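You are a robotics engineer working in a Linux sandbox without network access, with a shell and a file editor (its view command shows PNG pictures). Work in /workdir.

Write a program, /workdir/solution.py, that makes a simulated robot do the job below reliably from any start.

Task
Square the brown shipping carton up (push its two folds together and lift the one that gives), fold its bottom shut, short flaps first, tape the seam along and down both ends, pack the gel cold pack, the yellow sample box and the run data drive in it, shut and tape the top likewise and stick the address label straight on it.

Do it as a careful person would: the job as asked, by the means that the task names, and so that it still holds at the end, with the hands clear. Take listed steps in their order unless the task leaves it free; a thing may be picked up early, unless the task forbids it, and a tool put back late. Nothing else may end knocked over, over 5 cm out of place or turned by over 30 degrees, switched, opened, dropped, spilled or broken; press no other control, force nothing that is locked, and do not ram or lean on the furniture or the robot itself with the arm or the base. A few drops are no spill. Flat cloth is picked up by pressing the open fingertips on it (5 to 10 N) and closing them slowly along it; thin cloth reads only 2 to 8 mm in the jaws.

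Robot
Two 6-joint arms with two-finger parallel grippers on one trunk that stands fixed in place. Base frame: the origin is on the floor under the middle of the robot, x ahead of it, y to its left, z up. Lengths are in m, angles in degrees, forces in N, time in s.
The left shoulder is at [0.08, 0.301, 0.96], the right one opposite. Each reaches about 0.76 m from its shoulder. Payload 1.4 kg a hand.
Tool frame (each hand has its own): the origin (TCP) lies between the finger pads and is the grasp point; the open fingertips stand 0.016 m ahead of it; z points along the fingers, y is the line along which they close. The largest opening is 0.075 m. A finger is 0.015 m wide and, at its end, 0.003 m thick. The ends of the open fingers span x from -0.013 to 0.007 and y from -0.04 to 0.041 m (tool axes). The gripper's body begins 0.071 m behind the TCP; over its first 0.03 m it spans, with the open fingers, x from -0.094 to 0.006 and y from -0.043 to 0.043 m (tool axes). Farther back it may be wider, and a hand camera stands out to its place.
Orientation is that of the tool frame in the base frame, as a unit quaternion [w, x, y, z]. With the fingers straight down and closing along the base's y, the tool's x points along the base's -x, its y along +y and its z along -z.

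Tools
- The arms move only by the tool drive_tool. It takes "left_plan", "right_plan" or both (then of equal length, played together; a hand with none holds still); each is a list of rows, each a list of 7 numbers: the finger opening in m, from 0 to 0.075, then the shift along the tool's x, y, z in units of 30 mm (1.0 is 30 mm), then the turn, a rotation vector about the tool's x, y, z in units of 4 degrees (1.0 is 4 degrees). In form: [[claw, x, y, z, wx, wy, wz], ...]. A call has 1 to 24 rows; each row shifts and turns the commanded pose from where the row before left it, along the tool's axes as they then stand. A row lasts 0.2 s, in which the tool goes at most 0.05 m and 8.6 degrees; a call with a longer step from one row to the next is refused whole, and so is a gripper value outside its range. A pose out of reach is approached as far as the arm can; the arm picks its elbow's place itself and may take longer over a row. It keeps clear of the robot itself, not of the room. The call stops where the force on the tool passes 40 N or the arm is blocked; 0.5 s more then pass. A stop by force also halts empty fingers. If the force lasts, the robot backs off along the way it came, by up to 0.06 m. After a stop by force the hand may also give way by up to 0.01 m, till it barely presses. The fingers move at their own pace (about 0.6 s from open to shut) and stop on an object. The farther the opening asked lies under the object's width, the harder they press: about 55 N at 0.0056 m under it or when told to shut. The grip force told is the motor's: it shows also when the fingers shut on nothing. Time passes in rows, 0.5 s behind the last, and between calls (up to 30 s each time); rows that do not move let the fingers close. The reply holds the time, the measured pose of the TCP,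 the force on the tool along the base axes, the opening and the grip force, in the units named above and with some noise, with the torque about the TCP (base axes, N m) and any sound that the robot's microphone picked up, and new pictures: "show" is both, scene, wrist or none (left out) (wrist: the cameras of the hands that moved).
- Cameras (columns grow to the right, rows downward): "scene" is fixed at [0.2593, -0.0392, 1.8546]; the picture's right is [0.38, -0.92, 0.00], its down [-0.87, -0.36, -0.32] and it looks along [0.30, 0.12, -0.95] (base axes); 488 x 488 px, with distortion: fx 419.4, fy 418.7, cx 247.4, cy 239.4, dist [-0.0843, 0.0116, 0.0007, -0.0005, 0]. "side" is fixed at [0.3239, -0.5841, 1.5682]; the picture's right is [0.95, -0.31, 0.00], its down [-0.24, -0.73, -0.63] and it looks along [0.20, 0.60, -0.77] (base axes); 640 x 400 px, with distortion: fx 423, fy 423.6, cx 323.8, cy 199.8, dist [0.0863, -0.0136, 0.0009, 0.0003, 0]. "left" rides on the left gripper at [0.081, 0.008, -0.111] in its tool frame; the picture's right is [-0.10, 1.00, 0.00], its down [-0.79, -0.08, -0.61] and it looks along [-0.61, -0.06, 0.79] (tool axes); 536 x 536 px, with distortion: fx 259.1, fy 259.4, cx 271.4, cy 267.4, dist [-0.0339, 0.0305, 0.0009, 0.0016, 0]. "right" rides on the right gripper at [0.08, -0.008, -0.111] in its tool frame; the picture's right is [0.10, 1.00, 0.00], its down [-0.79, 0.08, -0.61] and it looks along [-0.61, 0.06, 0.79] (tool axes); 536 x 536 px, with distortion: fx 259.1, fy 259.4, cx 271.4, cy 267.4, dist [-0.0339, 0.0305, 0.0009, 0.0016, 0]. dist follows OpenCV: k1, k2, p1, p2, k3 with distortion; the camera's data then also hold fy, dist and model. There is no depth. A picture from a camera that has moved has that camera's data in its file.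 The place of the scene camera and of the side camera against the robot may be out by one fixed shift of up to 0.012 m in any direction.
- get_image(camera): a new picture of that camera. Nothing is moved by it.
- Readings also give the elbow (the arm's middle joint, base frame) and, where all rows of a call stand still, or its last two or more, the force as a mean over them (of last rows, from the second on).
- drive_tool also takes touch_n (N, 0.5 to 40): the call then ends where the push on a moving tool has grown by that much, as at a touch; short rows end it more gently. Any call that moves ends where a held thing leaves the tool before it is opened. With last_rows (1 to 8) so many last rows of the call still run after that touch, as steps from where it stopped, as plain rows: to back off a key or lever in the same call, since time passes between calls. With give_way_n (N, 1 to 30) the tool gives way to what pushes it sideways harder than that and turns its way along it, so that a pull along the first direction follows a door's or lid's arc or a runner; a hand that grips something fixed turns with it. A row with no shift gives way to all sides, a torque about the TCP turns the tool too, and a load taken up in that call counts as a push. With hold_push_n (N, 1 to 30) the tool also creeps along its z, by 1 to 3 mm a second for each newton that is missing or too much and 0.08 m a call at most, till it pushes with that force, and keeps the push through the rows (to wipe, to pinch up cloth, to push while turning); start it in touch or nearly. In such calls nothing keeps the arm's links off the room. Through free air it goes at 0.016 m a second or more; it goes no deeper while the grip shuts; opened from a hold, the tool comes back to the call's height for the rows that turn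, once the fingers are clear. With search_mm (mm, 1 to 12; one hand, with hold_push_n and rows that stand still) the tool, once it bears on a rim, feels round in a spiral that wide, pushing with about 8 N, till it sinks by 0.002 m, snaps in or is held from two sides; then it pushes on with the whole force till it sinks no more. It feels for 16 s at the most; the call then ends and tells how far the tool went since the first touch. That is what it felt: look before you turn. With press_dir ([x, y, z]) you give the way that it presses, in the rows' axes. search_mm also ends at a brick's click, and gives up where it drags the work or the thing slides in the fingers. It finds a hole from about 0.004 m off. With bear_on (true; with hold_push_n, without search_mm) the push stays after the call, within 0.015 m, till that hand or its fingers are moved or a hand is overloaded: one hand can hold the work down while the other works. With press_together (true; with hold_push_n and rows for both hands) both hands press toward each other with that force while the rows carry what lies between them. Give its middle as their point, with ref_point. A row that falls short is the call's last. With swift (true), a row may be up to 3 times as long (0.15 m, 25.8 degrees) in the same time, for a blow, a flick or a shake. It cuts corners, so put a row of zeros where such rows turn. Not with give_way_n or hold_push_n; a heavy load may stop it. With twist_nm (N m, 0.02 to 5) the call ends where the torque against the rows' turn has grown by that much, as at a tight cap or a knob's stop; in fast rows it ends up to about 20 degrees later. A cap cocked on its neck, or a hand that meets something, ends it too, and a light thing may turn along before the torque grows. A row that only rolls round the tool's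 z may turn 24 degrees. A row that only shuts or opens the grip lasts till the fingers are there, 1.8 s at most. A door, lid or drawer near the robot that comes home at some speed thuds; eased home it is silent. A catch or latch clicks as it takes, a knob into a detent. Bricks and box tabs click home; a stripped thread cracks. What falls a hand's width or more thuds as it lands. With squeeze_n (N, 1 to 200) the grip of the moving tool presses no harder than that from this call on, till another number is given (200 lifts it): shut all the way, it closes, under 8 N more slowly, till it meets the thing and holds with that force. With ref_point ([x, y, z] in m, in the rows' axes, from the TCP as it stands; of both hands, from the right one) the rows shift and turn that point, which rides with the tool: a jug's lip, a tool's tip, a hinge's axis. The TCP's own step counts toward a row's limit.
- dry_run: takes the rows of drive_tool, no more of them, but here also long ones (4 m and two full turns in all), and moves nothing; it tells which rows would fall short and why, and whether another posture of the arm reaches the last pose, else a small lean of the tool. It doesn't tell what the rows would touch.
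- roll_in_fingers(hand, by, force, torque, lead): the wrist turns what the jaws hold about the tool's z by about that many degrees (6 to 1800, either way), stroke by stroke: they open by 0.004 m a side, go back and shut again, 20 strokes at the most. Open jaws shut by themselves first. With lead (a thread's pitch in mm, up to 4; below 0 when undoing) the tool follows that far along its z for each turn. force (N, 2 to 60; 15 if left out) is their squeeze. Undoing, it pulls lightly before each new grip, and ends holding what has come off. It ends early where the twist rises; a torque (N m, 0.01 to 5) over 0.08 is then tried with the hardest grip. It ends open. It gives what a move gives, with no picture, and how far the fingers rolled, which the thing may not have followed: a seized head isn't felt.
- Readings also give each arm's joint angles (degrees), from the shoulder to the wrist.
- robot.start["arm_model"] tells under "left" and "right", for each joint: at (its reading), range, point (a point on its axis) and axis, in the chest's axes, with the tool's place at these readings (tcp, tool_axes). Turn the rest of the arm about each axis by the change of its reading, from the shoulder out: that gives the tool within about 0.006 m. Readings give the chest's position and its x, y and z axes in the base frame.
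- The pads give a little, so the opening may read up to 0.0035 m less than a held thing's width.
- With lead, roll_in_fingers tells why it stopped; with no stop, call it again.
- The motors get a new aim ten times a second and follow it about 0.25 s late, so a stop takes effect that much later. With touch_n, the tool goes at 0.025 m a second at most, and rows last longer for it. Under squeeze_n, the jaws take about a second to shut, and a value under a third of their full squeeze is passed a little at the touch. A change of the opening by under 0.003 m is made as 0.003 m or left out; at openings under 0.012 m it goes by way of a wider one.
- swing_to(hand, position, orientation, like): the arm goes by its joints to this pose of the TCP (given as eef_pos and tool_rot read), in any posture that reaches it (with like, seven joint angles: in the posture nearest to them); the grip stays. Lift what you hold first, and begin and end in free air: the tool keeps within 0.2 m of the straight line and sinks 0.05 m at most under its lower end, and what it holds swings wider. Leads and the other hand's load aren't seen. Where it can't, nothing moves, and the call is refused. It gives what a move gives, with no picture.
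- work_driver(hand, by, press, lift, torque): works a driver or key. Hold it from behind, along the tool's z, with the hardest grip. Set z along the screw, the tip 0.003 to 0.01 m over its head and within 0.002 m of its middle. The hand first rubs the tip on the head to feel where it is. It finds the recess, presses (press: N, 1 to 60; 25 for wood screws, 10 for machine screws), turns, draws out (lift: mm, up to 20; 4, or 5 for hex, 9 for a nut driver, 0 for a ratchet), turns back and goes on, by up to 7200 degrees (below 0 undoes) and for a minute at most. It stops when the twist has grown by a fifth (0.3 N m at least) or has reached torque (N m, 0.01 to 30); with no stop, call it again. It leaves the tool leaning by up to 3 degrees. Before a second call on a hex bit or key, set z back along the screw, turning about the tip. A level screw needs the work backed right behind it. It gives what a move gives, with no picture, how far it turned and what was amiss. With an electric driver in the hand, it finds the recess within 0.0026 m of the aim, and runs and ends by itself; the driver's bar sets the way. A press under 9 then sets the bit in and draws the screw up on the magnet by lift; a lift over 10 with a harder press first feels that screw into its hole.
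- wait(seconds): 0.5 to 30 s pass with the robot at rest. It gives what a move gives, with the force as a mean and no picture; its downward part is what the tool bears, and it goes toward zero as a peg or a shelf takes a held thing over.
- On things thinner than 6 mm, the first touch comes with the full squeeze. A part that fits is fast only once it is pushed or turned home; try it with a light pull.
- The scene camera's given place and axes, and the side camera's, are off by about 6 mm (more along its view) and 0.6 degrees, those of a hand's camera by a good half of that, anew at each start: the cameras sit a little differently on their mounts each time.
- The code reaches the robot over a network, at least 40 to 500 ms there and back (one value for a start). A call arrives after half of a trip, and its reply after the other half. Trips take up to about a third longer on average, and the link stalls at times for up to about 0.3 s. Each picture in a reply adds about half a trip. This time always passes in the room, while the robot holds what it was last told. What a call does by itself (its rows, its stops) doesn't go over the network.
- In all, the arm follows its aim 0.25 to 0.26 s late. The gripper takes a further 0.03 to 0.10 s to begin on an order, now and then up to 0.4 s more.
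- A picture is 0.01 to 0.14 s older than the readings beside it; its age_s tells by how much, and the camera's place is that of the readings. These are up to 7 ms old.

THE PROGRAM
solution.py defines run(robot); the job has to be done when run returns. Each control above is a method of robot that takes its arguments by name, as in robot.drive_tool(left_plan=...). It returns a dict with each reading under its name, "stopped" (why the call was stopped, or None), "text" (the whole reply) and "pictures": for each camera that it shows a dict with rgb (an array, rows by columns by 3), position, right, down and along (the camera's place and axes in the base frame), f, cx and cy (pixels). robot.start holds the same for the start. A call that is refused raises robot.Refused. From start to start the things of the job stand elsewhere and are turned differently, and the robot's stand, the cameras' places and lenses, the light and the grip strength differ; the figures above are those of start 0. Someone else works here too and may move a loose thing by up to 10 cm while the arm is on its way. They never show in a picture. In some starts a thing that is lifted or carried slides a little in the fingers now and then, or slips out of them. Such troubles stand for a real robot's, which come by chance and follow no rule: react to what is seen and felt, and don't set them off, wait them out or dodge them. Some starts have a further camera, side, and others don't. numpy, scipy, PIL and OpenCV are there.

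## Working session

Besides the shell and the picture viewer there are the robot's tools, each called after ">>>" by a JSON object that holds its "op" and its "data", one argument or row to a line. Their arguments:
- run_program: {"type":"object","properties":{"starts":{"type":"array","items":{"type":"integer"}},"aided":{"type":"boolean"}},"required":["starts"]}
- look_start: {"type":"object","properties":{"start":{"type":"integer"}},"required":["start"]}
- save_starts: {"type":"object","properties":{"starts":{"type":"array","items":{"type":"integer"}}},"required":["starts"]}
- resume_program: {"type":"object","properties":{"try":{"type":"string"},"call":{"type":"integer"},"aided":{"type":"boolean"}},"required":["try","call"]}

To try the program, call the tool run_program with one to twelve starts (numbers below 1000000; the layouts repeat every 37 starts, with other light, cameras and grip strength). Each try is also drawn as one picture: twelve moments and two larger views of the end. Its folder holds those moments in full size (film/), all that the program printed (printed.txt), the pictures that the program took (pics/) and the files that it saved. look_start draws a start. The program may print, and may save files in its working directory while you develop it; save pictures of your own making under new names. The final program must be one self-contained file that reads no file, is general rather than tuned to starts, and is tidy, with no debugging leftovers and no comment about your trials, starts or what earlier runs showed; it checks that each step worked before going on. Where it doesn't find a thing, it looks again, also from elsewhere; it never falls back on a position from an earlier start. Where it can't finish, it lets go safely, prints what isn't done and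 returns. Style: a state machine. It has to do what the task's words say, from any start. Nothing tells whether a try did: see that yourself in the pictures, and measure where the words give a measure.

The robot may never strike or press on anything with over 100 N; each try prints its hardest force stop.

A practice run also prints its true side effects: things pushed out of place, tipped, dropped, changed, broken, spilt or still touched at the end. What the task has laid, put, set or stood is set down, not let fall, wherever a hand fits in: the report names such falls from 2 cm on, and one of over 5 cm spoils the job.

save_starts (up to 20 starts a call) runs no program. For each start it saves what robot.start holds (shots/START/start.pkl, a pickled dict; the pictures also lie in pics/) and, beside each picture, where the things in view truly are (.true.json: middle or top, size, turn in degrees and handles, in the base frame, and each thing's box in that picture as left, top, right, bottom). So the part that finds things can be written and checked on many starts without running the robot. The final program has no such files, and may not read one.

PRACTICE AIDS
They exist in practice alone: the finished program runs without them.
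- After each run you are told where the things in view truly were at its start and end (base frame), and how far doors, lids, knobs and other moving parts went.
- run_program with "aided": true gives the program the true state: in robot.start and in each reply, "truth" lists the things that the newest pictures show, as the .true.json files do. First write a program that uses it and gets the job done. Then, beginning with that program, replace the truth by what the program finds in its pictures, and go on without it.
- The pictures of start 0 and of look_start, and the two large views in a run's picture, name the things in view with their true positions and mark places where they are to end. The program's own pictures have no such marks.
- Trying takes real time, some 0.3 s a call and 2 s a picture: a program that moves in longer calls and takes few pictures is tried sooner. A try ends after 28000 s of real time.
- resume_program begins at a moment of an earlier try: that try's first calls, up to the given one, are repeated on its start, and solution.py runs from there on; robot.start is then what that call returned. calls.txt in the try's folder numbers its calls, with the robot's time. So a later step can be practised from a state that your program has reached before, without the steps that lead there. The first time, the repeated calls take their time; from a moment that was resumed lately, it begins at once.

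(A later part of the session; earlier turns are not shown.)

```bash
cd /workdir && ls && ls src
```

```text
__pycache__
b.sh
crop.py
l.sh
lay.py
m.sh
mock.py
mont.py
ortho.py
pics
r.sh
runs
shots
solution.py
src
start0
tab.py
v
cam.py
e1.py
e10.py
e11.py
e12.py
e2.py
e3.py
e4.py
e5.py
e6.py
e7.py
e8.py
e9.py
kin.py
rig.py
room.py
touch.py
x0.py
x1.py
```

```bash
cd /workdir && cat src/kin.py src/room.py
```

```text
import math
import numpy as np
import cv2
from scipy.spatial.transform import Rotation

SIDES = ("left", "right")
SIGN = {"left": 1.0, "right": -1.0}
UP = np.array([0.0, 0.0, 1.0])
Q_LOW = np.array([-148.0, -88.0, 2.0, -88.0, 2.0, -118.0])
Q_HIGH = np.array([173.0, 118.0, 175.0, 88.0, 178.0, 118.0])
STIFFNESS = np.array([80.0, 80.0, 80.0, 18.0, 11.0, 11.0])
TIP = np.array([0.0, 0.0, 0.016])
WRIST_TO_TCP = np.array([0.044, 0.0, 0.1663])


def vec(*a):
    return np.array(a, float)


def unit(v):
    v = np.asarray(v, float)
    return v / np.linalg.norm(v)


def rot(axis, deg):
    return Rotation.from_rotvec(unit(axis) * math.radians(deg)).as_matrix()


def rx(deg):
    c, s = math.cos(math.radians(deg)), math.sin(math.radians(deg))
    return np.array([[1, 0, 0], [0, c, -s], [0, s, c]])


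def ry(deg):
    c, s = math.cos(math.radians(deg)), math.sin(math.radians(deg))
    return np.array([[c, 0, s], [0, 1, 0], [-s, 0, c]])


def rz(deg):
    c, s = math.cos(math.radians(deg)), math.sin(math.radians(deg))
    return np.array([[c, -s, 0], [s, c, 0], [0, 0, 1]])


def rotvec(R):
    return Rotation.from_matrix(R).as_rotvec()


def from_rotvec(v):
    return Rotation.from_rotvec(v).as_matrix()


def angle_of(R):
    return math.degrees(math.acos(max(-1.0, min(1.0, (np.trace(R) - 1) / 2))))


def wrap(deg, period=360.0):
    return (deg + period / 2) % period - period / 2


def pose(p, R=None):
    T = np.eye(4)
    T[:3, 3] = p
    if R is not None:
        T[:3, :3] = R
    return T


def inv(T):
    return pose(-T[:3, :3].T @ T[:3, 3], T[:3, :3].T)


def apply(T, p):
    return np.asarray(p, float) @ T[:3, :3].T + T[:3, 3]


def axes(z, x):
    """Orientation with this z axis and an x axis as near as may be to the given one."""
    z = unit(z)
    x = unit(np.asarray(x, float) - z * np.dot(x, z))
    return np.column_stack([x, np.cross(z, x), z])


def moved(T, shift):
    return pose(T[:3, 3] + np.asarray(shift, float), T[:3, :3])


def tip_at(p, R):
    """The tool pose that has the ends of the fingers at p."""
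    return pose(np.asarray(p, float) - R @ TIP, R)


def aim(yaw, pitch, roll=0.0):
    """The tool's orientation: heading, lean of the fingers outward from straight down, and roll."""
    return rz(yaw) @ ry(180 - pitch) @ rz(roll)


def heading(v):
    return math.degrees(math.atan2(v[1], v[0]))


def sin(deg):
    return math.sin(math.radians(deg))


def cos(deg):
    return math.cos(math.radians(deg))


def blend(A, B, t):
    R = A[:3, :3] @ from_rotvec(rotvec(A[:3, :3].T @ B[:3, :3]) * t)
    return pose(A[:3, 3] * (1 - t) + B[:3, 3] * t, R)


def spins(axis, deg):
    """Rotation matrices about the x, y or z axis (0, 1, 2) for an array of angles."""
    c, s = np.cos(np.radians(deg)), np.sin(np.radians(deg))
    i, j = (axis + 1) % 3, (axis + 2) % 3
    R = np.zeros((len(c), 3, 3))
    R[:, axis, axis], R[:, i, i], R[:, j, j], R[:, j, i], R[:, i, j] = 1, c, c, s, -s
    return R


def arm_points(side, Q):
    """Shoulder, elbow, wrist pitch joint, wrist centre and tool pose for rows of joint angles."""
    s, Q = SIGN[side], np.atleast_2d(Q)
    Y = spins(2, -s * Q[:, 0])
    shoulder = vec(0.06, 0.3 * s, 0.96) + Y @ vec(0.02, 0, 0)
    elbow = shoulder + Y @ spins(1, Q[:, 1]) @ vec(0, 0, 0.264)
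    pitch = elbow + Y @ spins(1, Q[:, 1] + Q[:, 2]) @ vec(-0.06, 0, 0.245)
    C = Y @ spins(1, Q[:, 1] + Q[:, 2] + Q[:, 3])
    wrist = pitch + C @ vec(0, 0, 0.074)
    T = np.tile(np.eye(4), (len(Q), 1, 1))
    T[:, :3, :3] = C @ spins(0, s * (90 - Q[:, 4])) @ spins(2, -s * Q[:, 5])
    T[:, :3, 3] = wrist + T[:, :3, :3] @ WRIST_TO_TCP
    return shoulder, elbow, pitch, wrist, T


def fk(side, q):
    return arm_points(side, q)[4][0]


def ik_rows(side, T):
    """Joint angles for a stack of tool poses and their least distance from a limit (below 0: out of reach)."""
    s = SIGN[side]
    w = T[:, :3, 3] - T[:, :3, :3] @ WRIST_TO_TCP - vec(0.06, 0.3 * s, 0.96)
    yaw = np.degrees(np.arctan2(w[:, 1], w[:, 0]))
    M = spins(2, -yaw) @ T[:, :3, :3]
    c = wrap(np.degrees(np.arctan2(M[:, 0, 2], M[:, 2, 2])) - 135) + 135
    beta = np.degrees(np.arcsin(np.clip(-M[:, 1, 2], -1, 1)))
    gamma = np.degrees(np.arctan2(M[:, 1, 0], M[:, 1, 1]))
    r = np.hypot(w[:, 0], w[:, 1]) - 0.02 - 0.074 * np.sin(np.radians(c))
    h = w[:, 2] - 0.074 * np.cos(np.radians(c))
    upper, fore, kink = 0.264, math.hypot(0.06, 0.245), math.degrees(math.atan2(0.06, 0.245))
    d = np.hypot(r, h)
    bend = np.arccos(np.clip((d * d - upper ** 2 - fore ** 2) / (2 * upper * fore), -1, 1))
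    a = np.degrees(np.arctan2(r, h) - np.arctan2(fore * np.sin(bend), upper + fore * np.cos(bend)))
    b = np.degrees(bend) + kink
    Q = np.column_stack([-s * yaw, a, b, c - a - b, 90 - s * beta, -s * gamma])
    return Q, np.minimum(np.minimum(Q - Q_LOW, Q_HIGH - Q).min(1), (upper + fore - 0.004 - d) * 1000)


def ik(side, T):
    Q, margin = ik_rows(side, T[None])
    return Q[0], margin[0]


def jacobian(side, q):
    """Shift (m) and turn (rad) of the tool per radian of each joint."""
    T = arm_points(side, np.vstack([q, q + 0.01 * np.eye(6)]))[4]
    D = T[1:, :3, :3] @ T[0, :3, :3].T
    return np.vstack([(T[1:, :3, 3] - T[0, :3, 3]).T, D[:, 2, 1], D[:, 0, 2], D[:, 1, 0]]) / math.radians(0.01)


def pushing(side, T, force, at=None, more=()):
    """The pose to command so that the soft arm stands at T while it exerts these forces at these points."""
    q = ik(side, T)[0]
    wrench = np.zeros(6)
    for f, p in [(force, T[:3, 3] if at is None else at), *more]:
        wrench += np.r_[f, np.cross(np.asarray(p) - T[:3, 3], f)]
    return fk(side, q + np.degrees(jacobian(side, q).T @ wrench / STIFFNESS))


def hand_balls(opening):
    """Balls (x, y, z, radius in the tool frame) that fill the gripper; the first four are the fingers' ends."""
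    y = opening / 2
    pairs = [(-0.003, y + 0.002, 0.008, 0.008), (-0.010, y + 0.002, -0.015, 0.014), (-0.008, y, -0.048, 0.016),
             (-0.042, y, -0.052, 0.018), (-0.018, 0.019, -0.090, 0.027), (-0.070, 0.019, -0.090, 0.027)]
    balls = [(x, s * side, z, r) for x, side, z, r in pairs for s in (1, -1)]
    return np.array(balls + [(-0.044, 0, -0.125, 0.036), (0.081, 0, -0.111, 0.022), (0.03, 0, -0.122, 0.014)])


class Room:
    """What stands around the arms, as named blocks, and how far the arms keep from it."""

    def __init__(self):
        self.blocks = {}
        self.put("stand", pose((0.0, 0, 0.85)), (0.29, 0.84, 0.09))
        self.load = {side: np.zeros((0, 4)) for side in SIDES}

    def put(self, name, T, size):
        self.blocks[name] = (inv(T), np.asarray(size, float) / 2)

    def drop(self, *prefixes):
        self.blocks = {name: b for name, b in self.blocks.items() if not name.startswith(prefixes)}

    def swap(self, prefix, blocks):
        self.drop(prefix)
        for i, (T, size) in enumerate(blocks):
            self.put("%s %d" % (prefix, i), T, size)

    def balls(self, side, Q, opening):
        shoulder, elbow, pitch, wrist, T = arm_points(side, Q)
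        hand = np.vstack([hand_balls(opening), self.load[side]])
        links = [wrist, pitch] + [elbow + (pitch - elbow) * t for t in (0, 0.25, 0.5, 0.75)]
        links += [shoulder + (elbow - shoulder) * t for t in (0.45, 0.72)]
        centres = np.einsum("nij,mj->nmi", T[:, :3, :3], hand[:, :3]) + T[:, None, :3, 3]
        radii = np.r_[hand[:, 3], 0.043, 0.043, 0.05, 0.042, 0.036, 0.036, 0.04, 0.04]
        return np.concatenate([centres, np.stack(links, 1)], 1), radii

    def distance(self, points, skip=()):
        """Signed distance of points from the nearest block."""
        least = np.full(points.shape[:-1], 1.0)
        for name, (back, half) in self.blocks.items():
            if not name.startswith(skip):
                d = np.abs(apply(back, points)) - half
                least = np.minimum(least, np.linalg.norm(np.maximum(d, 0), axis=-1) + np.minimum(d.max(-1), 0))
        return least

    def clearance(self, side, Q, opening, other=None, skip=(), touch=()):
        """Least gap for each row of joint angles; only the fingers' ends may meet the blocks in touch."""
        centres, radii = self.balls(side, Q, opening)
        gap = self.distance(centres, skip) - radii
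        if touch:
            gap[:, :4] = self.distance(centres[:, :4], skip + touch) - radii[:4]
        gap = gap.min(1)
        if other is not None:
            apart = np.linalg.norm(centres[:, :, None] - other[0][:, None], axis=-1) - radii[:, None] - other[1]
            gap = np.minimum(gap, apart.min((1, 2)))
        return gap

    def route(self, side, start, goal, opening, other):
        """Joint angles to pass through from start to goal, clear of the room and of the other arm."""
        ends = np.maximum(self.clearance(side, np.array([start, goal]), opening, other), -0.02) - 0.004

        def cost(nodes):
            Q = np.vstack([np.linspace(a, b, int(np.abs(b - a).max() / 2.5) + 2) for a, b in zip(nodes, nodes[1:])])
            steps = np.linalg.norm(np.diff(arm_points(side, Q)[4][:, :3, 3], axis=0), axis=1)
            gone = np.r_[0, np.cumsum(steps)]
            wanted = np.minimum(0.035, np.minimum(ends[0] + 0.2 * gone, ends[1] + 0.2 * (gone[-1] - gone)))
            short = max(0.0, (wanted - self.clearance(side, Q, opening, other)).max())
            turn = sum(np.abs(b - a).max() for a, b in zip(nodes, nodes[1:]))
            return gone[-1] + turn / 300 + (1 + 100 * short if short else 0), short

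        def raised(q, by):
            return np.clip(q - by * vec(0, 1, 0.35, -0.6, 0, 0), Q_LOW + 3, Q_HIGH - 3)

        best = [start, goal]
        least, short = cost(best)
        if not short:
            return best
        random = np.random.default_rng(0)
        for n in range(260):
            if n < 16:
                middle = [raised(start, (0, 12, 25, 45)[n % 4]), raised(goal, (0, 12, 25, 45)[n // 4])]
            else:
                around = best[1:-1] if n % 2 and len(best) > 2 else [raised(start, 25), raised(goal, 25)]
                spread = random.choice([6, 15, 30])
                middle = [np.clip(q + random.normal(0, spread, 6), Q_LOW + 3, Q_HIGH - 3) for q in around]
            value, lack = cost([start, *middle, goal])
            if value < least:
                best, least, short = [start, *middle, goal], value, lack
            if not short and n >= 15:
                break
        return best if short < 0.015 else None
```

```bash
cd /workdir && cat src/rig.py src/touch.py src/x0.py
```

```text
class GiveUp(Exception):
    """The job can't be carried on."""


def read_pose(reply, side):
    w, x, y, z = reply[side + "_tool_rot"]
    return pose(reply[side + "_eef_pos"], Rotation.from_quat([x, y, z, w]).as_matrix())


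def other_side(side):
    return SIDES[side == "left"]


def both(make):
    return {side: make(side) for side in SIDES}


class Arms:
    """Moves both arms through poses in the base frame and keeps track of what they were told."""

    def __init__(self, robot, room):
        self.robot, self.room, self.reply = robot, room, robot.start
        self.told = both(self.at)
        self.claw = both(lambda side: 0.075)
        self.unsure = set()

    def at(self, side):
        return read_pose(self.reply, side)

    def force(self, side):
        return np.array(self.reply[side + "_wrist_force"], float)

    def width(self, side):
        return self.reply[side + "_grip_width"]

    def joints(self, side):
        return np.delete(np.array(self.reply[side + "_joint angles"], float), 2)

    def balls(self, side):
        return self.room.balls(side, self.joints(side), self.claw[side])

    def call(self, name, **arguments):
        reply = getattr(self.robot, name)(**arguments)
        if name != "get_image":
            self.reply = reply
        return reply

    def rows(self, side, poses):
        rows = []
        for T in poses:
            step = inv(self.told[side]) @ T
            row = [self.claw[side], *(step[:3, 3] / 0.03), *(np.degrees(rotvec(step[:3, :3])) / 4)]
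            rows.append([float(v) for v in row])
            self.told[side] = T
        return rows

    def play(self, paths, **options):
        """One row for each pose. False if the arms were stopped or fell short."""
        count = max(len(path) for path in paths.values())
        paths = {side: list(path) + [path[-1]] * (count - len(path)) for side, path in paths.items()}
        for first in range(0, count, 24):
            plans = {side + "_plan": self.rows(side, path[first:first + 24]) for side, path in paths.items()}
            reply = self.call("drive_tool", **plans, **options)
            if reply["stopped"] or "out of reach" in reply["text"]:
                for side in SIDES if reply["stopped"] else paths:
                    self.told[side] = self.at(side)
                    self.unsure.add(side)
                return False
        return True

    def line(self, targets, step=0.02, turn=6.0, **options):
        """Straight through a pose or a list of poses for each hand, the hands keeping pace."""
        targets = {side: T if isinstance(T, list) else [T] for side, T in targets.items()}
        paths = {side: [self.told[side]] for side in targets}
        for i in range(max(len(poses) for poses in targets.values())):
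            legs = {side: (paths[side][-1], poses[min(i, len(poses) - 1)]) for side, poses in targets.items()}
            spans = [inv(a) @ b for a, b in legs.values()]
            count = max(max(np.linalg.norm(D[:3, 3]) / step, angle_of(D[:3, :3]) / turn, 1) for D in spans)
            count = math.ceil(count - 1e-6)
            for side, (a, b) in legs.items():
                paths[side] += [blend(a, b, (k + 1) / count) for k in range(count)]
        return self.play({side: path[1:] for side, path in paths.items()}, **options)

    def hold(self, seconds):
        self.call("wait", seconds=max(0.5, seconds))

    def grip(self, side, opening, **options):
        self.claw[side] = opening
        return self.play({side: [self.told[side]]}, **options)

    def anchor(self, side):
        """After a stop the commanded pose is known only roughly: set it afresh, in free air."""
        q = np.clip(self.joints(side), Q_LOW + 1, Q_HIGH - 1)
        T = fk(side, q)
        x, y, z, w = Rotation.from_matrix(T[:3, :3]).as_quat()
        try:
            self.call("swing_to", hand=side, position=T[:3, 3].tolist(), orientation=[w, x, y, z],
                      like=np.insert(q, 2, 0).tolist())
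        except self.robot.Refused:
            return
        self.told[side] = T
        self.unsure.discard(side)

    def route(self, side, goal, other, speed):
        start = ik(side, self.told[side])[0]
        nodes = self.room.route(side, start, ik(side, goal)[0], max(self.claw[side], self.width(side)), other)
        if nodes is None:
            return None
        Q = np.vstack([np.linspace(a, b, int(np.abs(b - a).max() / 0.5) + 2) for a, b in zip(nodes, nodes[1:])])
        T = arm_points(side, Q)[4]
        turns = np.degrees(np.linalg.norm(rotvec(T[1:, :3, :3] @ T[:-1, :3, :3].transpose(0, 2, 1)), axis=1))
        effort = np.maximum.reduce([np.linalg.norm(np.diff(T[:, :3, 3], axis=0), axis=1) / 0.044, turns / 7.6,
                                    np.abs(np.diff(Q, axis=0)).max(1) / 10])
        gone = np.r_[0, np.cumsum(effort / speed + 1e-9)]
        marks = np.linspace(0, gone[-1], math.ceil(gone[-1]) + 1)[1:]
        return np.column_stack([np.interp(marks, gone, Q[:, j]) for j in range(6)])

    def go(self, targets, speed=1.0):
        """Through free air to a pose for each hand, round whatever is in the way."""
        targets = dict(targets)
        while targets:
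            routes = {side: self.route(side, T, self.balls(other_side(side)), speed) for side, T in targets.items()}
            routes = {side: Q for side, Q in routes.items() if Q is not None}
            if not routes:
                raise GiveUp("there is no free way for the %s arm" % " or ".join(targets))
            if len(routes) == 2:
                count = max(len(Q) for Q in routes.values())
                left, right = (routes[side][np.minimum(np.arange(count), len(routes[side]) - 1)] for side in SIDES)
                moving = self.room.balls("right", right, self.claw["right"])
                if self.room.clearance("left", left, self.claw["left"], moving, skip=("",)).min() < 0.03:
                    del routes["right"]
            if not self.play({side: list(arm_points(side, Q)[4]) for side, Q in routes.items()}):
                return False
            for side in routes:
                del targets[side]
                if side in self.unsure:
                    self.anchor(side)
        return True

    def fitness(self, side, poses, opening=None, other=None, skip=(), touch=()):
        """How well the arm can take these poses: 1 with ample reach and room, below 0 not at all."""
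        solutions = []
        for T in poses:
            solutions.append(ik(side, T))
            if solutions[-1][1] < -15:
                return solutions[-1][1] / 5
        Q = np.array([q for q, _ in solutions])
        gap = self.room.clearance(side, Q, self.claw[side] if opening is None else opening, other, skip, touch).min()
        return min(min(margin for _, margin in solutions) / 15, gap / 0.025, 1.0)

    def choose(self, side, options, make, **terms):
        """The first of the options whose poses suit the arm best, and its fitness."""
        best, top = None, -math.inf
        for option in options:
            value = self.fitness(side, make(option), **terms)
            if value > top + 0.02:
                best, top = option, value
                if top >= 0.99:
                    break
        return best, top


TIP_CORNERS = np.array([(x, y, 0.016) for x in (-0.009, 0.006) for y in (-0.003, 0.003)])
ATTITUDES = np.array([aim(yaw, pitch) @ rz(roll) for pitch in range(0, 101, 10)
                      for yaw in np.arange(-180, 180, 12 / max(sin(pitch), 1 / 30)) for roll in range(0, 360, 20)])


def touching(R, point, normal):
    """Tool poses, one for each orientation, that have the foremost corner of the shut fingers on a surface."""
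    corners = TIP_CORNERS @ R.transpose(0, 2, 1)
    depth = -corners @ normal
    weight = np.exp((depth - depth.max(1, keepdims=True)) / 0.001)
    T = np.tile(np.eye(4), (len(R), 1, 1))
    T[:, :3, :3] = R
    T[:, :3, 3] = point - (corners * weight[..., None]).sum(1) / weight.sum(1, keepdims=True)
    return T


class Touch:
    """A place for the fingertips: a point of a surface, its normal, the push on it and the carton's blocks then."""

    def __init__(self, point, normal, force=(0, 0, 0), blocks=None):
        self.point, self.normal, self.force, self.blocks = point, unit(normal), np.asarray(force, float), blocks

    def off(self, gap):
        return Touch(self.point + gap * self.normal, self.normal, blocks=self.blocks)

    def command(self, side, R):
        return pushing(side, touching(R[None], self.point, self.normal)[0], self.force, self.point)


def rate(room, side, stacks, opening, blocks=None, others=None):
    """For each candidate, how well the arm takes all of its poses: 1 with ample reach and room, below 0 not at all."""
    solved = [ik_rows(side, T) for T in stacks]
    value = np.min([margin for _, margin in solved], 0) / 15
    for i, (Q, _) in enumerate(solved):
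        alive = np.flatnonzero(value > min(0.0, value.max() - 0.3))
        if blocks and blocks[i]:
            room.swap("carton", blocks[i])
        gap = room.clearance(side, Q[alive], opening, others[i] if others else None, touch=("carton",))
        value[alive] = np.minimum(value[alive], gap / 0.02)
        value[np.setdiff1d(np.arange(len(value)), alive)] -= 1
    return value


def attitude(room, side, touches, now, others=None):
    """The orientation in which the shut fingers best follow these touches, and its rating."""
    R = ATTITUDES[np.all([ATTITUDES[:, :, 2] @ t.normal < 0.1 for t in touches], 0)]
    kept = dict(room.blocks)
    value = rate(room, side, [touching(R, t.point, t.normal) for t in touches], 0.0, [t.blocks for t in touches], others)
    room.blocks = kept
    square = np.min([-R[:, :, 2] @ t.normal for t in touches], 0)
    near = np.einsum("nij,ij->n", R, now) / 3
    best = np.argmax(np.minimum(value, 1) + 0.6 * np.minimum(square, 0.6) + 0.15 * near)
    return R[best], value[best]


def attitudes(arms, touches):
    """An orientation for each hand, with the two arms clear of each other."""
    best = None
    for order in (SIDES, SIDES[::-1]):
        found, worst, others = {}, math.inf, None
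        for side in order:
            found[side], value = attitude(arms.room, side, touches[side], arms.told[side][:3, :3], others)
            worst = min(worst, value)
            others = [arms.room.balls(side, ik(side, t.command(side, found[side]))[0], 0.0) for t in touches[side]]
        if best is None or worst > best[1]:
            best = found, worst
        if worst > 0.7:
            break
    return best


HALF = vec(0.089, 0.124, 0.0505)
FLAP = 0.085


def hinge(B, k):
    """Frame of an upper flap's crease (x outward, z up): k counts the walls round, the even ones being long."""
    return B @ pose((0, 0, 0), rz(90 * k)) @ pose((0.122, 0, 0.047) if k % 2 else (0.087, 0, 0.0505))


def carton_blocks(B, flaps=(0, 0, 0, 0), legs=FLAP):
    """The walls, with the lower flaps if these stand open, and the upper flaps at their angles."""
    blocks = []
    for k, angle in enumerate(flaps):
        H, width, height = hinge(B, k), 0.174 if k % 2 else 0.244, 0.101 + legs
        blocks.append((H @ pose((0, 0, -height / 2)), (0.004, width, height)))
        blocks.append((H @ pose((0, 0, 0), ry(-angle)) @ pose((0, 0, FLAP / 2)), (0.004, width - 0.006, FLAP)))
    return blocks


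def on_wall(B, k, height, along=0.0, push=0.0, up=0.0, blocks=None):
    H = hinge(B, k)
    point = apply(H, (0.002, along, height - (0.047 if k % 2 else 0.0505)))
    return Touch(point, H[:3, 0], -push * H[:3, 0] + up * UP, blocks)


def on_flap(B, k, angle, radius, along=0.0, push=0.0, blocks=None):
    F = hinge(B, k) @ pose((0, 0, 0), ry(-angle))
    return Touch(apply(F, (0.002, along, radius)), F[:3, 0], -push * F[:3, 0], blocks)

import json, pickle, time
from PIL import Image
LOG = open('log.txt', 'w')
def log(*a):
    print(*[np.round(x, 3).tolist() if isinstance(x, np.ndarray) else (round(float(x), 3) if isinstance(x, float) else x) for x in a], file=LOG, flush=True)

class Rig(Arms):
    """Arms with logging and the truth"""
    def __init__(s, robot, room=None):
        Arms.__init__(s, robot, room or Room()); s.n = 0; s.npic = 0; s.T = {}
        if 'SAVED' in globals():
            s.n = SAVED['n']; s.T = SAVED['T']
            for k in SIDES: s.told[k] = np.array(SAVED[k][0]); s.claw[k] = SAVED[k][1]
        s.take(s.reply)
    def take(s, r):
        for t in r.get('truth', []): s.T[t['name'].replace('brown shipping carton ', '')] = t
    def call(s, name, **a):
        r = Arms.call(s, name, **a); s.n += 1; s.take(r)
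        extra = [l for l in r['text'].split('\n') if not l.startswith(('time', 'left_', 'right_', 'chest', 'stops so')) and 'allow a turn' not in l]
        if extra and name != 'get_image': log('  >>#%d' % s.n, [e[:200] for e in extra])
        for c, p in (r.get('pictures') or {}).items():
            s.npic += 1; Image.fromarray(p['rgb']).save('p%03d_%s.png' % (s.npic, c))
            pickle.dump(dict({k: v for k, v in p.items() if k != 'rgb'}, r={k: v for k, v in s.reply.items() if k not in ('pictures', 'arm_model')}, T=s.T, cmd=s.told, n=s.n), open('p%03d_%s.pkl' % (s.npic, c), 'wb'))
        return r
    def play(s, paths, **kw):
        for k, p in paths.items():
            m = [ik(k, T)[1] for T in p]
            if min(m) < 0: log('!! margin #%d' % (s.n + 1), k, float(min(m)), ik(k, p[int(np.argmin(m))])[0].round())
        return Arms.play(s, paths, **kw)
    def choose(s, side, options, make, **terms):
        o, v = Arms.choose(s, side, options, make, **terms); log('!! chose' if v < 0.2 else 'chose', side, o, float(v)); return o, v
    def stat(s, tag='', sides=SIDES):
        log(tag, '#%d' % s.n, *[x for k in sides for x in (k[0], s.at(k)[:3, 3], 'F', s.force(k).round(), 'w', s.width(k))])
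    def pic(s, *cams):
        return [s.call('get_image', camera=c)['pictures'][c] for c in cams]
    def box(s, tag=''):
        T = s.T; c = T.get('brown shipping carton', {})
        f = lambda n: T[n]['now'] if n in T else None
        log('  BOX', tag, '#%d' % s.n, c.get('centre'), c.get('yaw'), c.get('tilt'), 'wall', s.ang(), 'bot', [f(n + ' bottom flap') for n in ('left', 'right', 'front', 'back')], 'top', [f(n + ' top flap') for n in ('left', 'right', 'front', 'back')])
    def ang(s): return round(180 - s.T['back wall']['now'], 1)
    def lying(s):
        w = s.T['back wall']; R = rz(heading(-np.array(w['axis'])))
        return pose(vec(*w['centre'][:2], 0.74) + 0.17 * cos(s.ang()) * R[:, 1], R)
    def boxframe(s):
        """centre of the squared box: x toward the top flaps, y toward the left wall, z toward the back wall"""
        w = s.T['back wall']; X = -unit(w['axis']); d = np.array(w['centre']) - w['pivot']; Y = unit(d - X * (d @ X))
        if 'back bottom flap' in s.T: Y = -unit(s.T['back bottom flap']['axis']) if abs(np.array(s.T['back bottom flap']['axis']) @ Y) > 0.998 else Y
        R = axes(np.cross(X, Y), X); return pose(np.array(w['centre']) - R @ vec(0, 0.085 * cos(s.ang()) * -1, 0.087), R)
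    def standing(s):
        t = s.T['inside']; return pose(vec(*t['top'][:2], 0.74), rz(wrap(t['yaw'] + 90 - 20, 180) + 20))
    def B(s, z=0.1355): return s.standing() @ pose((0, 0, z))
    def att(s, touches):
        R, v = attitudes(s, touches); log('!! att' if v < 0.3 else 'att', float(v), *[x for k in SIDES for x in (k[0], R[k][:, 2].round(2), R[k][:, 0].round(2))]); return R
    def assume(s, B): s.T['inside'] = dict(top=B[:3, 3].tolist(), yaw=heading(B[:3, 0]) - 90)
    def gun(s):
        t = s.T['blue tape gun']; return pose(t['handles'][0], rz(heading(np.array(t['centre']) - t['handles'][0]) - 10.5))
    def mark(s, tag):
        s.hold(0.5); log('MARK', tag, s.n)
        open('mark_%s.json' % tag, 'w').write(repr(dict({k: (s.told[k].round(6).tolist(), s.claw[k]) for k in SIDES}, n=s.n, T=s.T)))
    def furnish(s):
        r = s.room; T = s.T
        r.put('table', pose((0.7, 0, 0.69)), (1.0, 2, 0.1))
        for n, t in T.items():
            if 'size' in t and 'centre' in t and 'carton' not in n and 'gun' not in n and 'board' not in n: r.put(n, pose(t['centre'], rz(t['yaw'])), t['size'])
        if 'address label' in T:
            t = T['address label']; r.put('feeder', pose(vec(*t['centre'][:2], 0.782), rz(t['yaw'] + 90)) @ pose((0.026, 0, 0)), (0.12, 0.12, 0.075))
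        if 'carton leaflet' in T:
            t = T['carton leaflet']; P = pose(vec(*t['centre'][:2], 0.74), rz(t['yaw'] + 90))
            for i in range(3): r.put('leaflet%d' % i, P @ pose((0.03 * i, 0, 0.044 + 0.088 * i)), (0.19 - 0.06 * i, 0.42, 0.088))
        if 'blue tape gun' in T and T['blue tape gun']['centre'][2] < 0.79:
            G = s.gun(); r.put('gun handle', G, (0.13, 0.024, 0.035)); r.put('gun roll', G @ pose((0.127, 0.026, 0)), (0.1, 0.1, 0.058)); r.put('gun nose', G @ pose((0.21, -0.02, 0)), (0.08, 0.05, 0.058))
        else: r.drop('gun')

CAM = {'left': pose([0.081, 0.008, -0.111], axes([-0.61, -0.06, 0.79], [-0.10, 1.0, 0])), 'right': pose([0.08, -0.008, -0.111], axes([-0.61, 0.06, 0.79], [0.10, 1.0, 0]))}
```

```bash
cd /workdir && cat src/x1.py src/e12.py; cat b.sh r.sh l.sh m.sh mock.py crop.py
```

```text
def shift(g, B0, B1, flaps, legs=FLAP, h=0.025, f=7):
    Bs = [B0] + [moved(blend(B0, B1, t), (0, 0, 0.022)) for t in np.linspace(0, 1, 4)] + [moved(B1, (0, 0, -0.005))]; K = dict(left=1, right=3)
    W = lambda k, B, f=0, up=0: on_wall(B, K[k], h, 0, f, up, carton_blocks(B, flaps, legs))
    R = g.att(both(lambda k: [W(k, Bs[0]).off(0.03), W(k, Bs[0]), W(k, Bs[2]), W(k, Bs[-1]), W(k, Bs[-1]).off(0.03)]))
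    g.room.swap('carton', carton_blocks(B0, flaps, legs)); g.claw = both(lambda k: 0.0)
    g.go(both(lambda k: W(k, B0).off(0.03).command(k, R[k])))
    g.line(both(lambda k: W(k, B0).command(k, R[k])), step=0.012)
    for B in Bs:
        g.line(both(lambda k: W(k, B, f, 0.5).command(k, R[k])), step=0.012); g.pic('scene'); g.stat(); log('     want', B[:3, 3], 'is', g.T['inside']['top'], g.T['inside']['yaw'] + 90, g.ang())
    g.line(both(lambda k: [W(k, B1).command(k, R[k]), W(k, B1).off(0.03).command(k, R[k])]), step=0.012)
    g.room.swap('carton', carton_blocks(B1, flaps, legs)); g.assume(B1)

def tip(g, k, n):
    T = g.at(k); return T[:3, 3] - touching(T[None, :3, :3], np.zeros(3), n)[0][:3, 3]

def fold(g, B, K, rest, end, legs=FLAP, f0=4):
    """K: the wall of each hand; rest: the other pair's angle"""
    def bl(a):
        fl = [rest] * 4
        for k in SIDES: fl[K[k]] = a[k] if isinstance(a, dict) else a
        return carton_blocks(B, fl, legs)
    P = lambda k, a, r, f=0: on_flap(B, K[k], a, r, 0, f, bl(a))
    R = g.att(both(lambda k: [P(k, 0, 0.07).off(0.03), P(k, 0, 0.036), P(k, 0, 0.07), P(k, 45, 0.07, 0)]))
    g.room.swap('carton', bl(0)); N = both(lambda k: hinge(B, K[k])[:3, 0]); now = both(lambda k: 0.0)
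    span = (hinge(B, K['left'])[:3, 3] - hinge(B, K['right'])[:3, 3]) @ N['left'] + 0.004
    cmd = lambda k, t: t.command(k, R[k])
    g.go(dict(left=cmd('left', P('left', 0, 0.07).off(0.03)), right=cmd('right', P('right', 0, 0.036).off(0.03))))
    for k in SIDES:
        o = other_side(k); f = f0; a = 0; lean = now[o] + 8
        g.line({k: [cmd(k, P(k, 0, 0.07).off(0.008))], o: [cmd(o, P(o, now[o], 0.036).off(0.008))]}, step=0.012)
        for i in range(8):
            want = min(a + 15, 45); push = P(k, want, 0.07, f); stop = P(o, lean, 0.036); stop.force = -N[o] * f * cos(want)
            g.line({k: cmd(k, push), o: cmd(o, stop)}, step=0.012)
            gap = (tip(g, k, N[k]) - tip(g, o, N[o])) @ N[k]
            got = math.degrees(math.asin(np.clip((span - gap - 0.036 * sin(lean)) / 0.07, -1, 1)))
            g.pic('scene'); g.stat((f, want, round(got))); g.box()
            if got > 36: break
            if got < want - 6: f += 1.5
            a = max(a, got)
        now[k] = 0.55 * got
    g.line(both(lambda k: cmd(k, P(k, now[k], 0.058).off(0.025))), step=0.015); g.room.swap('carton', bl(now))
    R = g.att(both(lambda k: [P(k, now[k], 0.058).off(0.025), P(k, 30, 0.056), P(k, 90, 0.056), P(k, min(end, 125), 0.05)]))
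    g.go(both(lambda k: cmd(k, P(k, now[k], 0.058).off(0.025))))
    for a in [45, 60, 75, 90] + ([115, end] if end > 90 else []):
        g.line(both(lambda k: cmd(k, P(k, a, 0.056 if a <= 90 else 0.05, f * 1.2))), step=0.012); g.pic('scene'); g.stat(a); g.box()
    if end > 90:
        g.line(both(lambda k: [cmd(k, P(k, a, 0.05).off(0.01)) for a in (120, 90)] + [cmd(k, P(k, 90, 0.03).off(0.05))]), step=0.02); g.pic('scene'); g.box('free')
        g.room.swap('carton', bl(90))
    return R

def run(robot):
    g = Rig(robot); g.furnish(); c = g.T['brown shipping carton']; F = pose(vec(*c['centre'][:2], 0.74), rz(c['yaw'] + 90))
    g.claw = both(lambda k: 0.0); g.room.put('carton', F @ pose((0, -0.085, 0.005)), (0.27, 0.41, 0.01))
    def H(k, R, x, y, z, f=(0, 0, 0)): return Touch(apply(F, (x, y, 0.012 + z)), UP, F[:3, :3] @ vec(*f)).command(k, F[:3, :3] @ R)
    V = aim(0, 8)
    g.go(dict(left=H('left', aim(-40, 30), 0, 0.1, 0.05), right=H('right', V, -0.02, -0.2, 0.06)))
    g.line(dict(left=H('left', aim(-40, 30), 0, 0.1, 0, (0, 0, -25))), step=0.012)
    for p, roll in ((0, 0), (25, 0), (45, 0), (-20, 0), (20, 90), (35, 90), (50, 90), (35, -90), (30, 45), (50, 45), (50, 67), (30, 125), (45, 125)):
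        R = aim(0, p, roll); g.go(dict(right=H('right', R, -0.02, -0.2, 0.04))); out = []
        for z, f in ((0.025, 0), (0, 7)):
            g.line(dict(right=H('right', R, -0.02, -0.2, z, (0, 0, -f))), step=0.015)
            for y in (-0.12, -0.28):
                g.line(dict(right=H('right', R, -0.02, y, z, (0, 0, -f))), step=0.015); out.append(np.r_[F[:3, :3].T @ g.force('right'), apply(inv(F), g.at('right')[:3, 3])[1]])
        a, b, c, d = out; fy = ((a[1] - c[1]) + (d[1] - b[1])) / 2; N = (c[2] + d[2] - a[2] - b[2]) / 2; lag = ((a[3] - c[3]) + (d[3] - b[3])) / 2
        g.line(dict(right=H('right', R, -0.02, -0.24, 0.04))); log(p, roll, (-R[2]).round(2), 'fy %.1f N %.1f mu %.2f lag %.3f' % (fy, N, fy / N, lag))
#!/bin/sh
cd /workdir; cat src/kin.py src/room.py src/rig.py src/touch.py src/x0.py "$@" > solution.py; python3 -m py_compile solution.py
#!/bin/bash
# r.sh RUN mark files... : build with the commanded poses of that mark
cd /workdir; m=$(cat runs/$1_*/mark_$2.json); shift 2; (cat src/kin.py src/room.py src/rig.py src/touch.py src/x0.py; echo "SAVED = $m"; cat "$@") > solution.py; python3 -m py_compile solution.py; echo "$m" | grep -o "'n': [0-9]*"
#!/bin/bash
cd /workdir; d=$(ls -d runs/${1}* | tail -1); echo $d; sed 's/ w 0.075//g; s/\.0,/,/g; s/\.0\]/]/g; s/, / /g; s/-0 /0 /g; s/None/-/g; s/ 0\./ ./g; s/\[0\./[./g' $d/log.txt | cut -c1-250
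#!/bin/bash
# m.sh run cols scale ids...   (ids: numbers of my own pictures, or a camera name for all of it)
cd /workdir; d=$(ls -d runs/$1_*); c=$2; s=$3; shift 3; f=""
for i in "$@"; do if [[ $i =~ ^[0-9]+$ ]]; then f="$f $(ls $d/p$(printf %03d $i)_*.png)"; else f="$f $(ls $d/p[0-9]*_$i.png)"; fi; done
python3 mont.py v/a.png $c $s $f
"""perfect-tracking stand-in: only to check reach and syntax before a real try"""
import sys,os,pickle,glob,json,importlib.util,numpy as np
from tab import truth
from scipy.spatial.transform import Rotation as Ro
arg=sys.argv[1]
if arg.isdigit():
    st=pickle.load(open(f'shots/{arg}/start.pkl','rb')); st['truth']=list(truth(int(arg)).values())
else:
    d=pickle.load(open(arg,'rb')); st=dict(d['r']); st['truth']=list(d['T'].values()); st['pictures']=pickle.load(open('shots/0/start.pkl','rb'))['pictures']
src=open('solution.py').read()
os.makedirs('/tmp/mk',exist_ok=True); os.chdir('/tmp/mk')
S={'__name__':'s'}; exec(compile(src,'solution.py','exec'),S)
if 'SAVED' in S:
    st['truth']=list(S['SAVED']['T'].values())
    for k in ('left','right'):
        T=np.array(S['SAVED'][k][0]); x,y,z,w=Ro.from_matrix(T[:3,:3]).as_quat(); st[k+'_eef_pos']=list(T[:3,3]); st[k+'_tool_rot']=[w,x,y,z]; st[k+'_joint angles']=list(np.insert(S['ik'](k,T)[0],2,0)); st[k+'_grip_width']=S['SAVED'][k][1]
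class R:
    class Refused(Exception): pass
    start=st
    def __init__(s): s.T={k:S['read_pose'](st,k) for k in ('left','right')}; s.t=0; s.w={'left':.075,'right':.075}
    def rep(s):
        r=dict(st); r.pop('truth',0); r['text']='time'; r['time']=round(s.t,1); r['stopped']=None; r['pictures']={}
        for k,T in s.T.items():
            x,y,z,w=Ro.from_matrix(T[:3,:3]).as_quat(); r[k+'_eef_pos']=list(T[:3,3]); r[k+'_tool_rot']=[w,x,y,z]
            r[k+'_joint angles']=list(np.insert(S['ik'](k,T)[0],2,0)); r[k+'_grip_width']=s.w[k]
        return r
    def drive_tool(s,**kw):
        for k in s.T:
            for row in kw.get(k+'_plan',[]):
                assert np.linalg.norm(row[1:4])*.03<=.05 and (np.linalg.norm(row[4:])*4<=8.6), row
                s.T[k]=s.T[k]@S['pose'](np.array(row[1:4])*.03,Ro.from_rotvec(np.radians(np.array(row[4:])*4)).as_matrix()); s.w[k]=row[0]
        s.t+=.7+.2*len(kw.get('left_plan') or kw.get('right_plan'))
        return s.rep()
    def get_image(s,camera): r=s.rep(); r['pictures']={camera:st['pictures'][camera]}; return r
    def swing_to(s,**k): return s.rep()
    def wait(s,seconds): return s.rep()
rr=R()
try: S['run'](rr)
except Exception:
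    import traceback; print(traceback.format_exc()[-600:])
print('sim time',round(rr.t))
L=open('log.txt').read().split('\n')
print('\n'.join(l for l in L if '!!' in l or len(sys.argv)>2) or 'ok')
import sys,glob,pickle,numpy as np,cv2
# crop.py RUN cols half scale ids... : crops round the carton
run,cols,half,sc=sys.argv[1],int(sys.argv[2]),int(sys.argv[3]),float(sys.argv[4]); out=[]
exec(open('/workdir/src/kin.py').read()); exec(open('/workdir/src/cam.py').read())
for i in sys.argv[5:]:
    f=glob.glob(f'/workdir/runs/{run}_*/p{int(i):03d}_*.png')[0]; d=pickle.load(open(f[:-3]+'pkl','rb')); im=cv2.imread(f)
    p=np.array(d['T']['inside']['top']); p[2]=0.9; v=p-d['position']; z=v@d['along']
    u=int(d['cx']+d['f']*(v@d['right'])/z); w=int(d['cy']+d['f']*(v@d['down'])/z)
    im=cv2.copyMakeBorder(im,half,half,half,half,0)[w:w+2*half,u:u+2*half]; im=cv2.resize(im,None,fx=sc,fy=sc,interpolation=cv2.INTER_CUBIC)
    cv2.putText(im,str(i),(3,14),0,.5,(0,255,255)); out.append(im)
while len(out)%cols: out.append(out[0]*0)
cv2.imwrite('/workdir/v/a.png',np.vstack([np.hstack(out[i:i+cols]) for i in range(0,len(out),cols)]))
```

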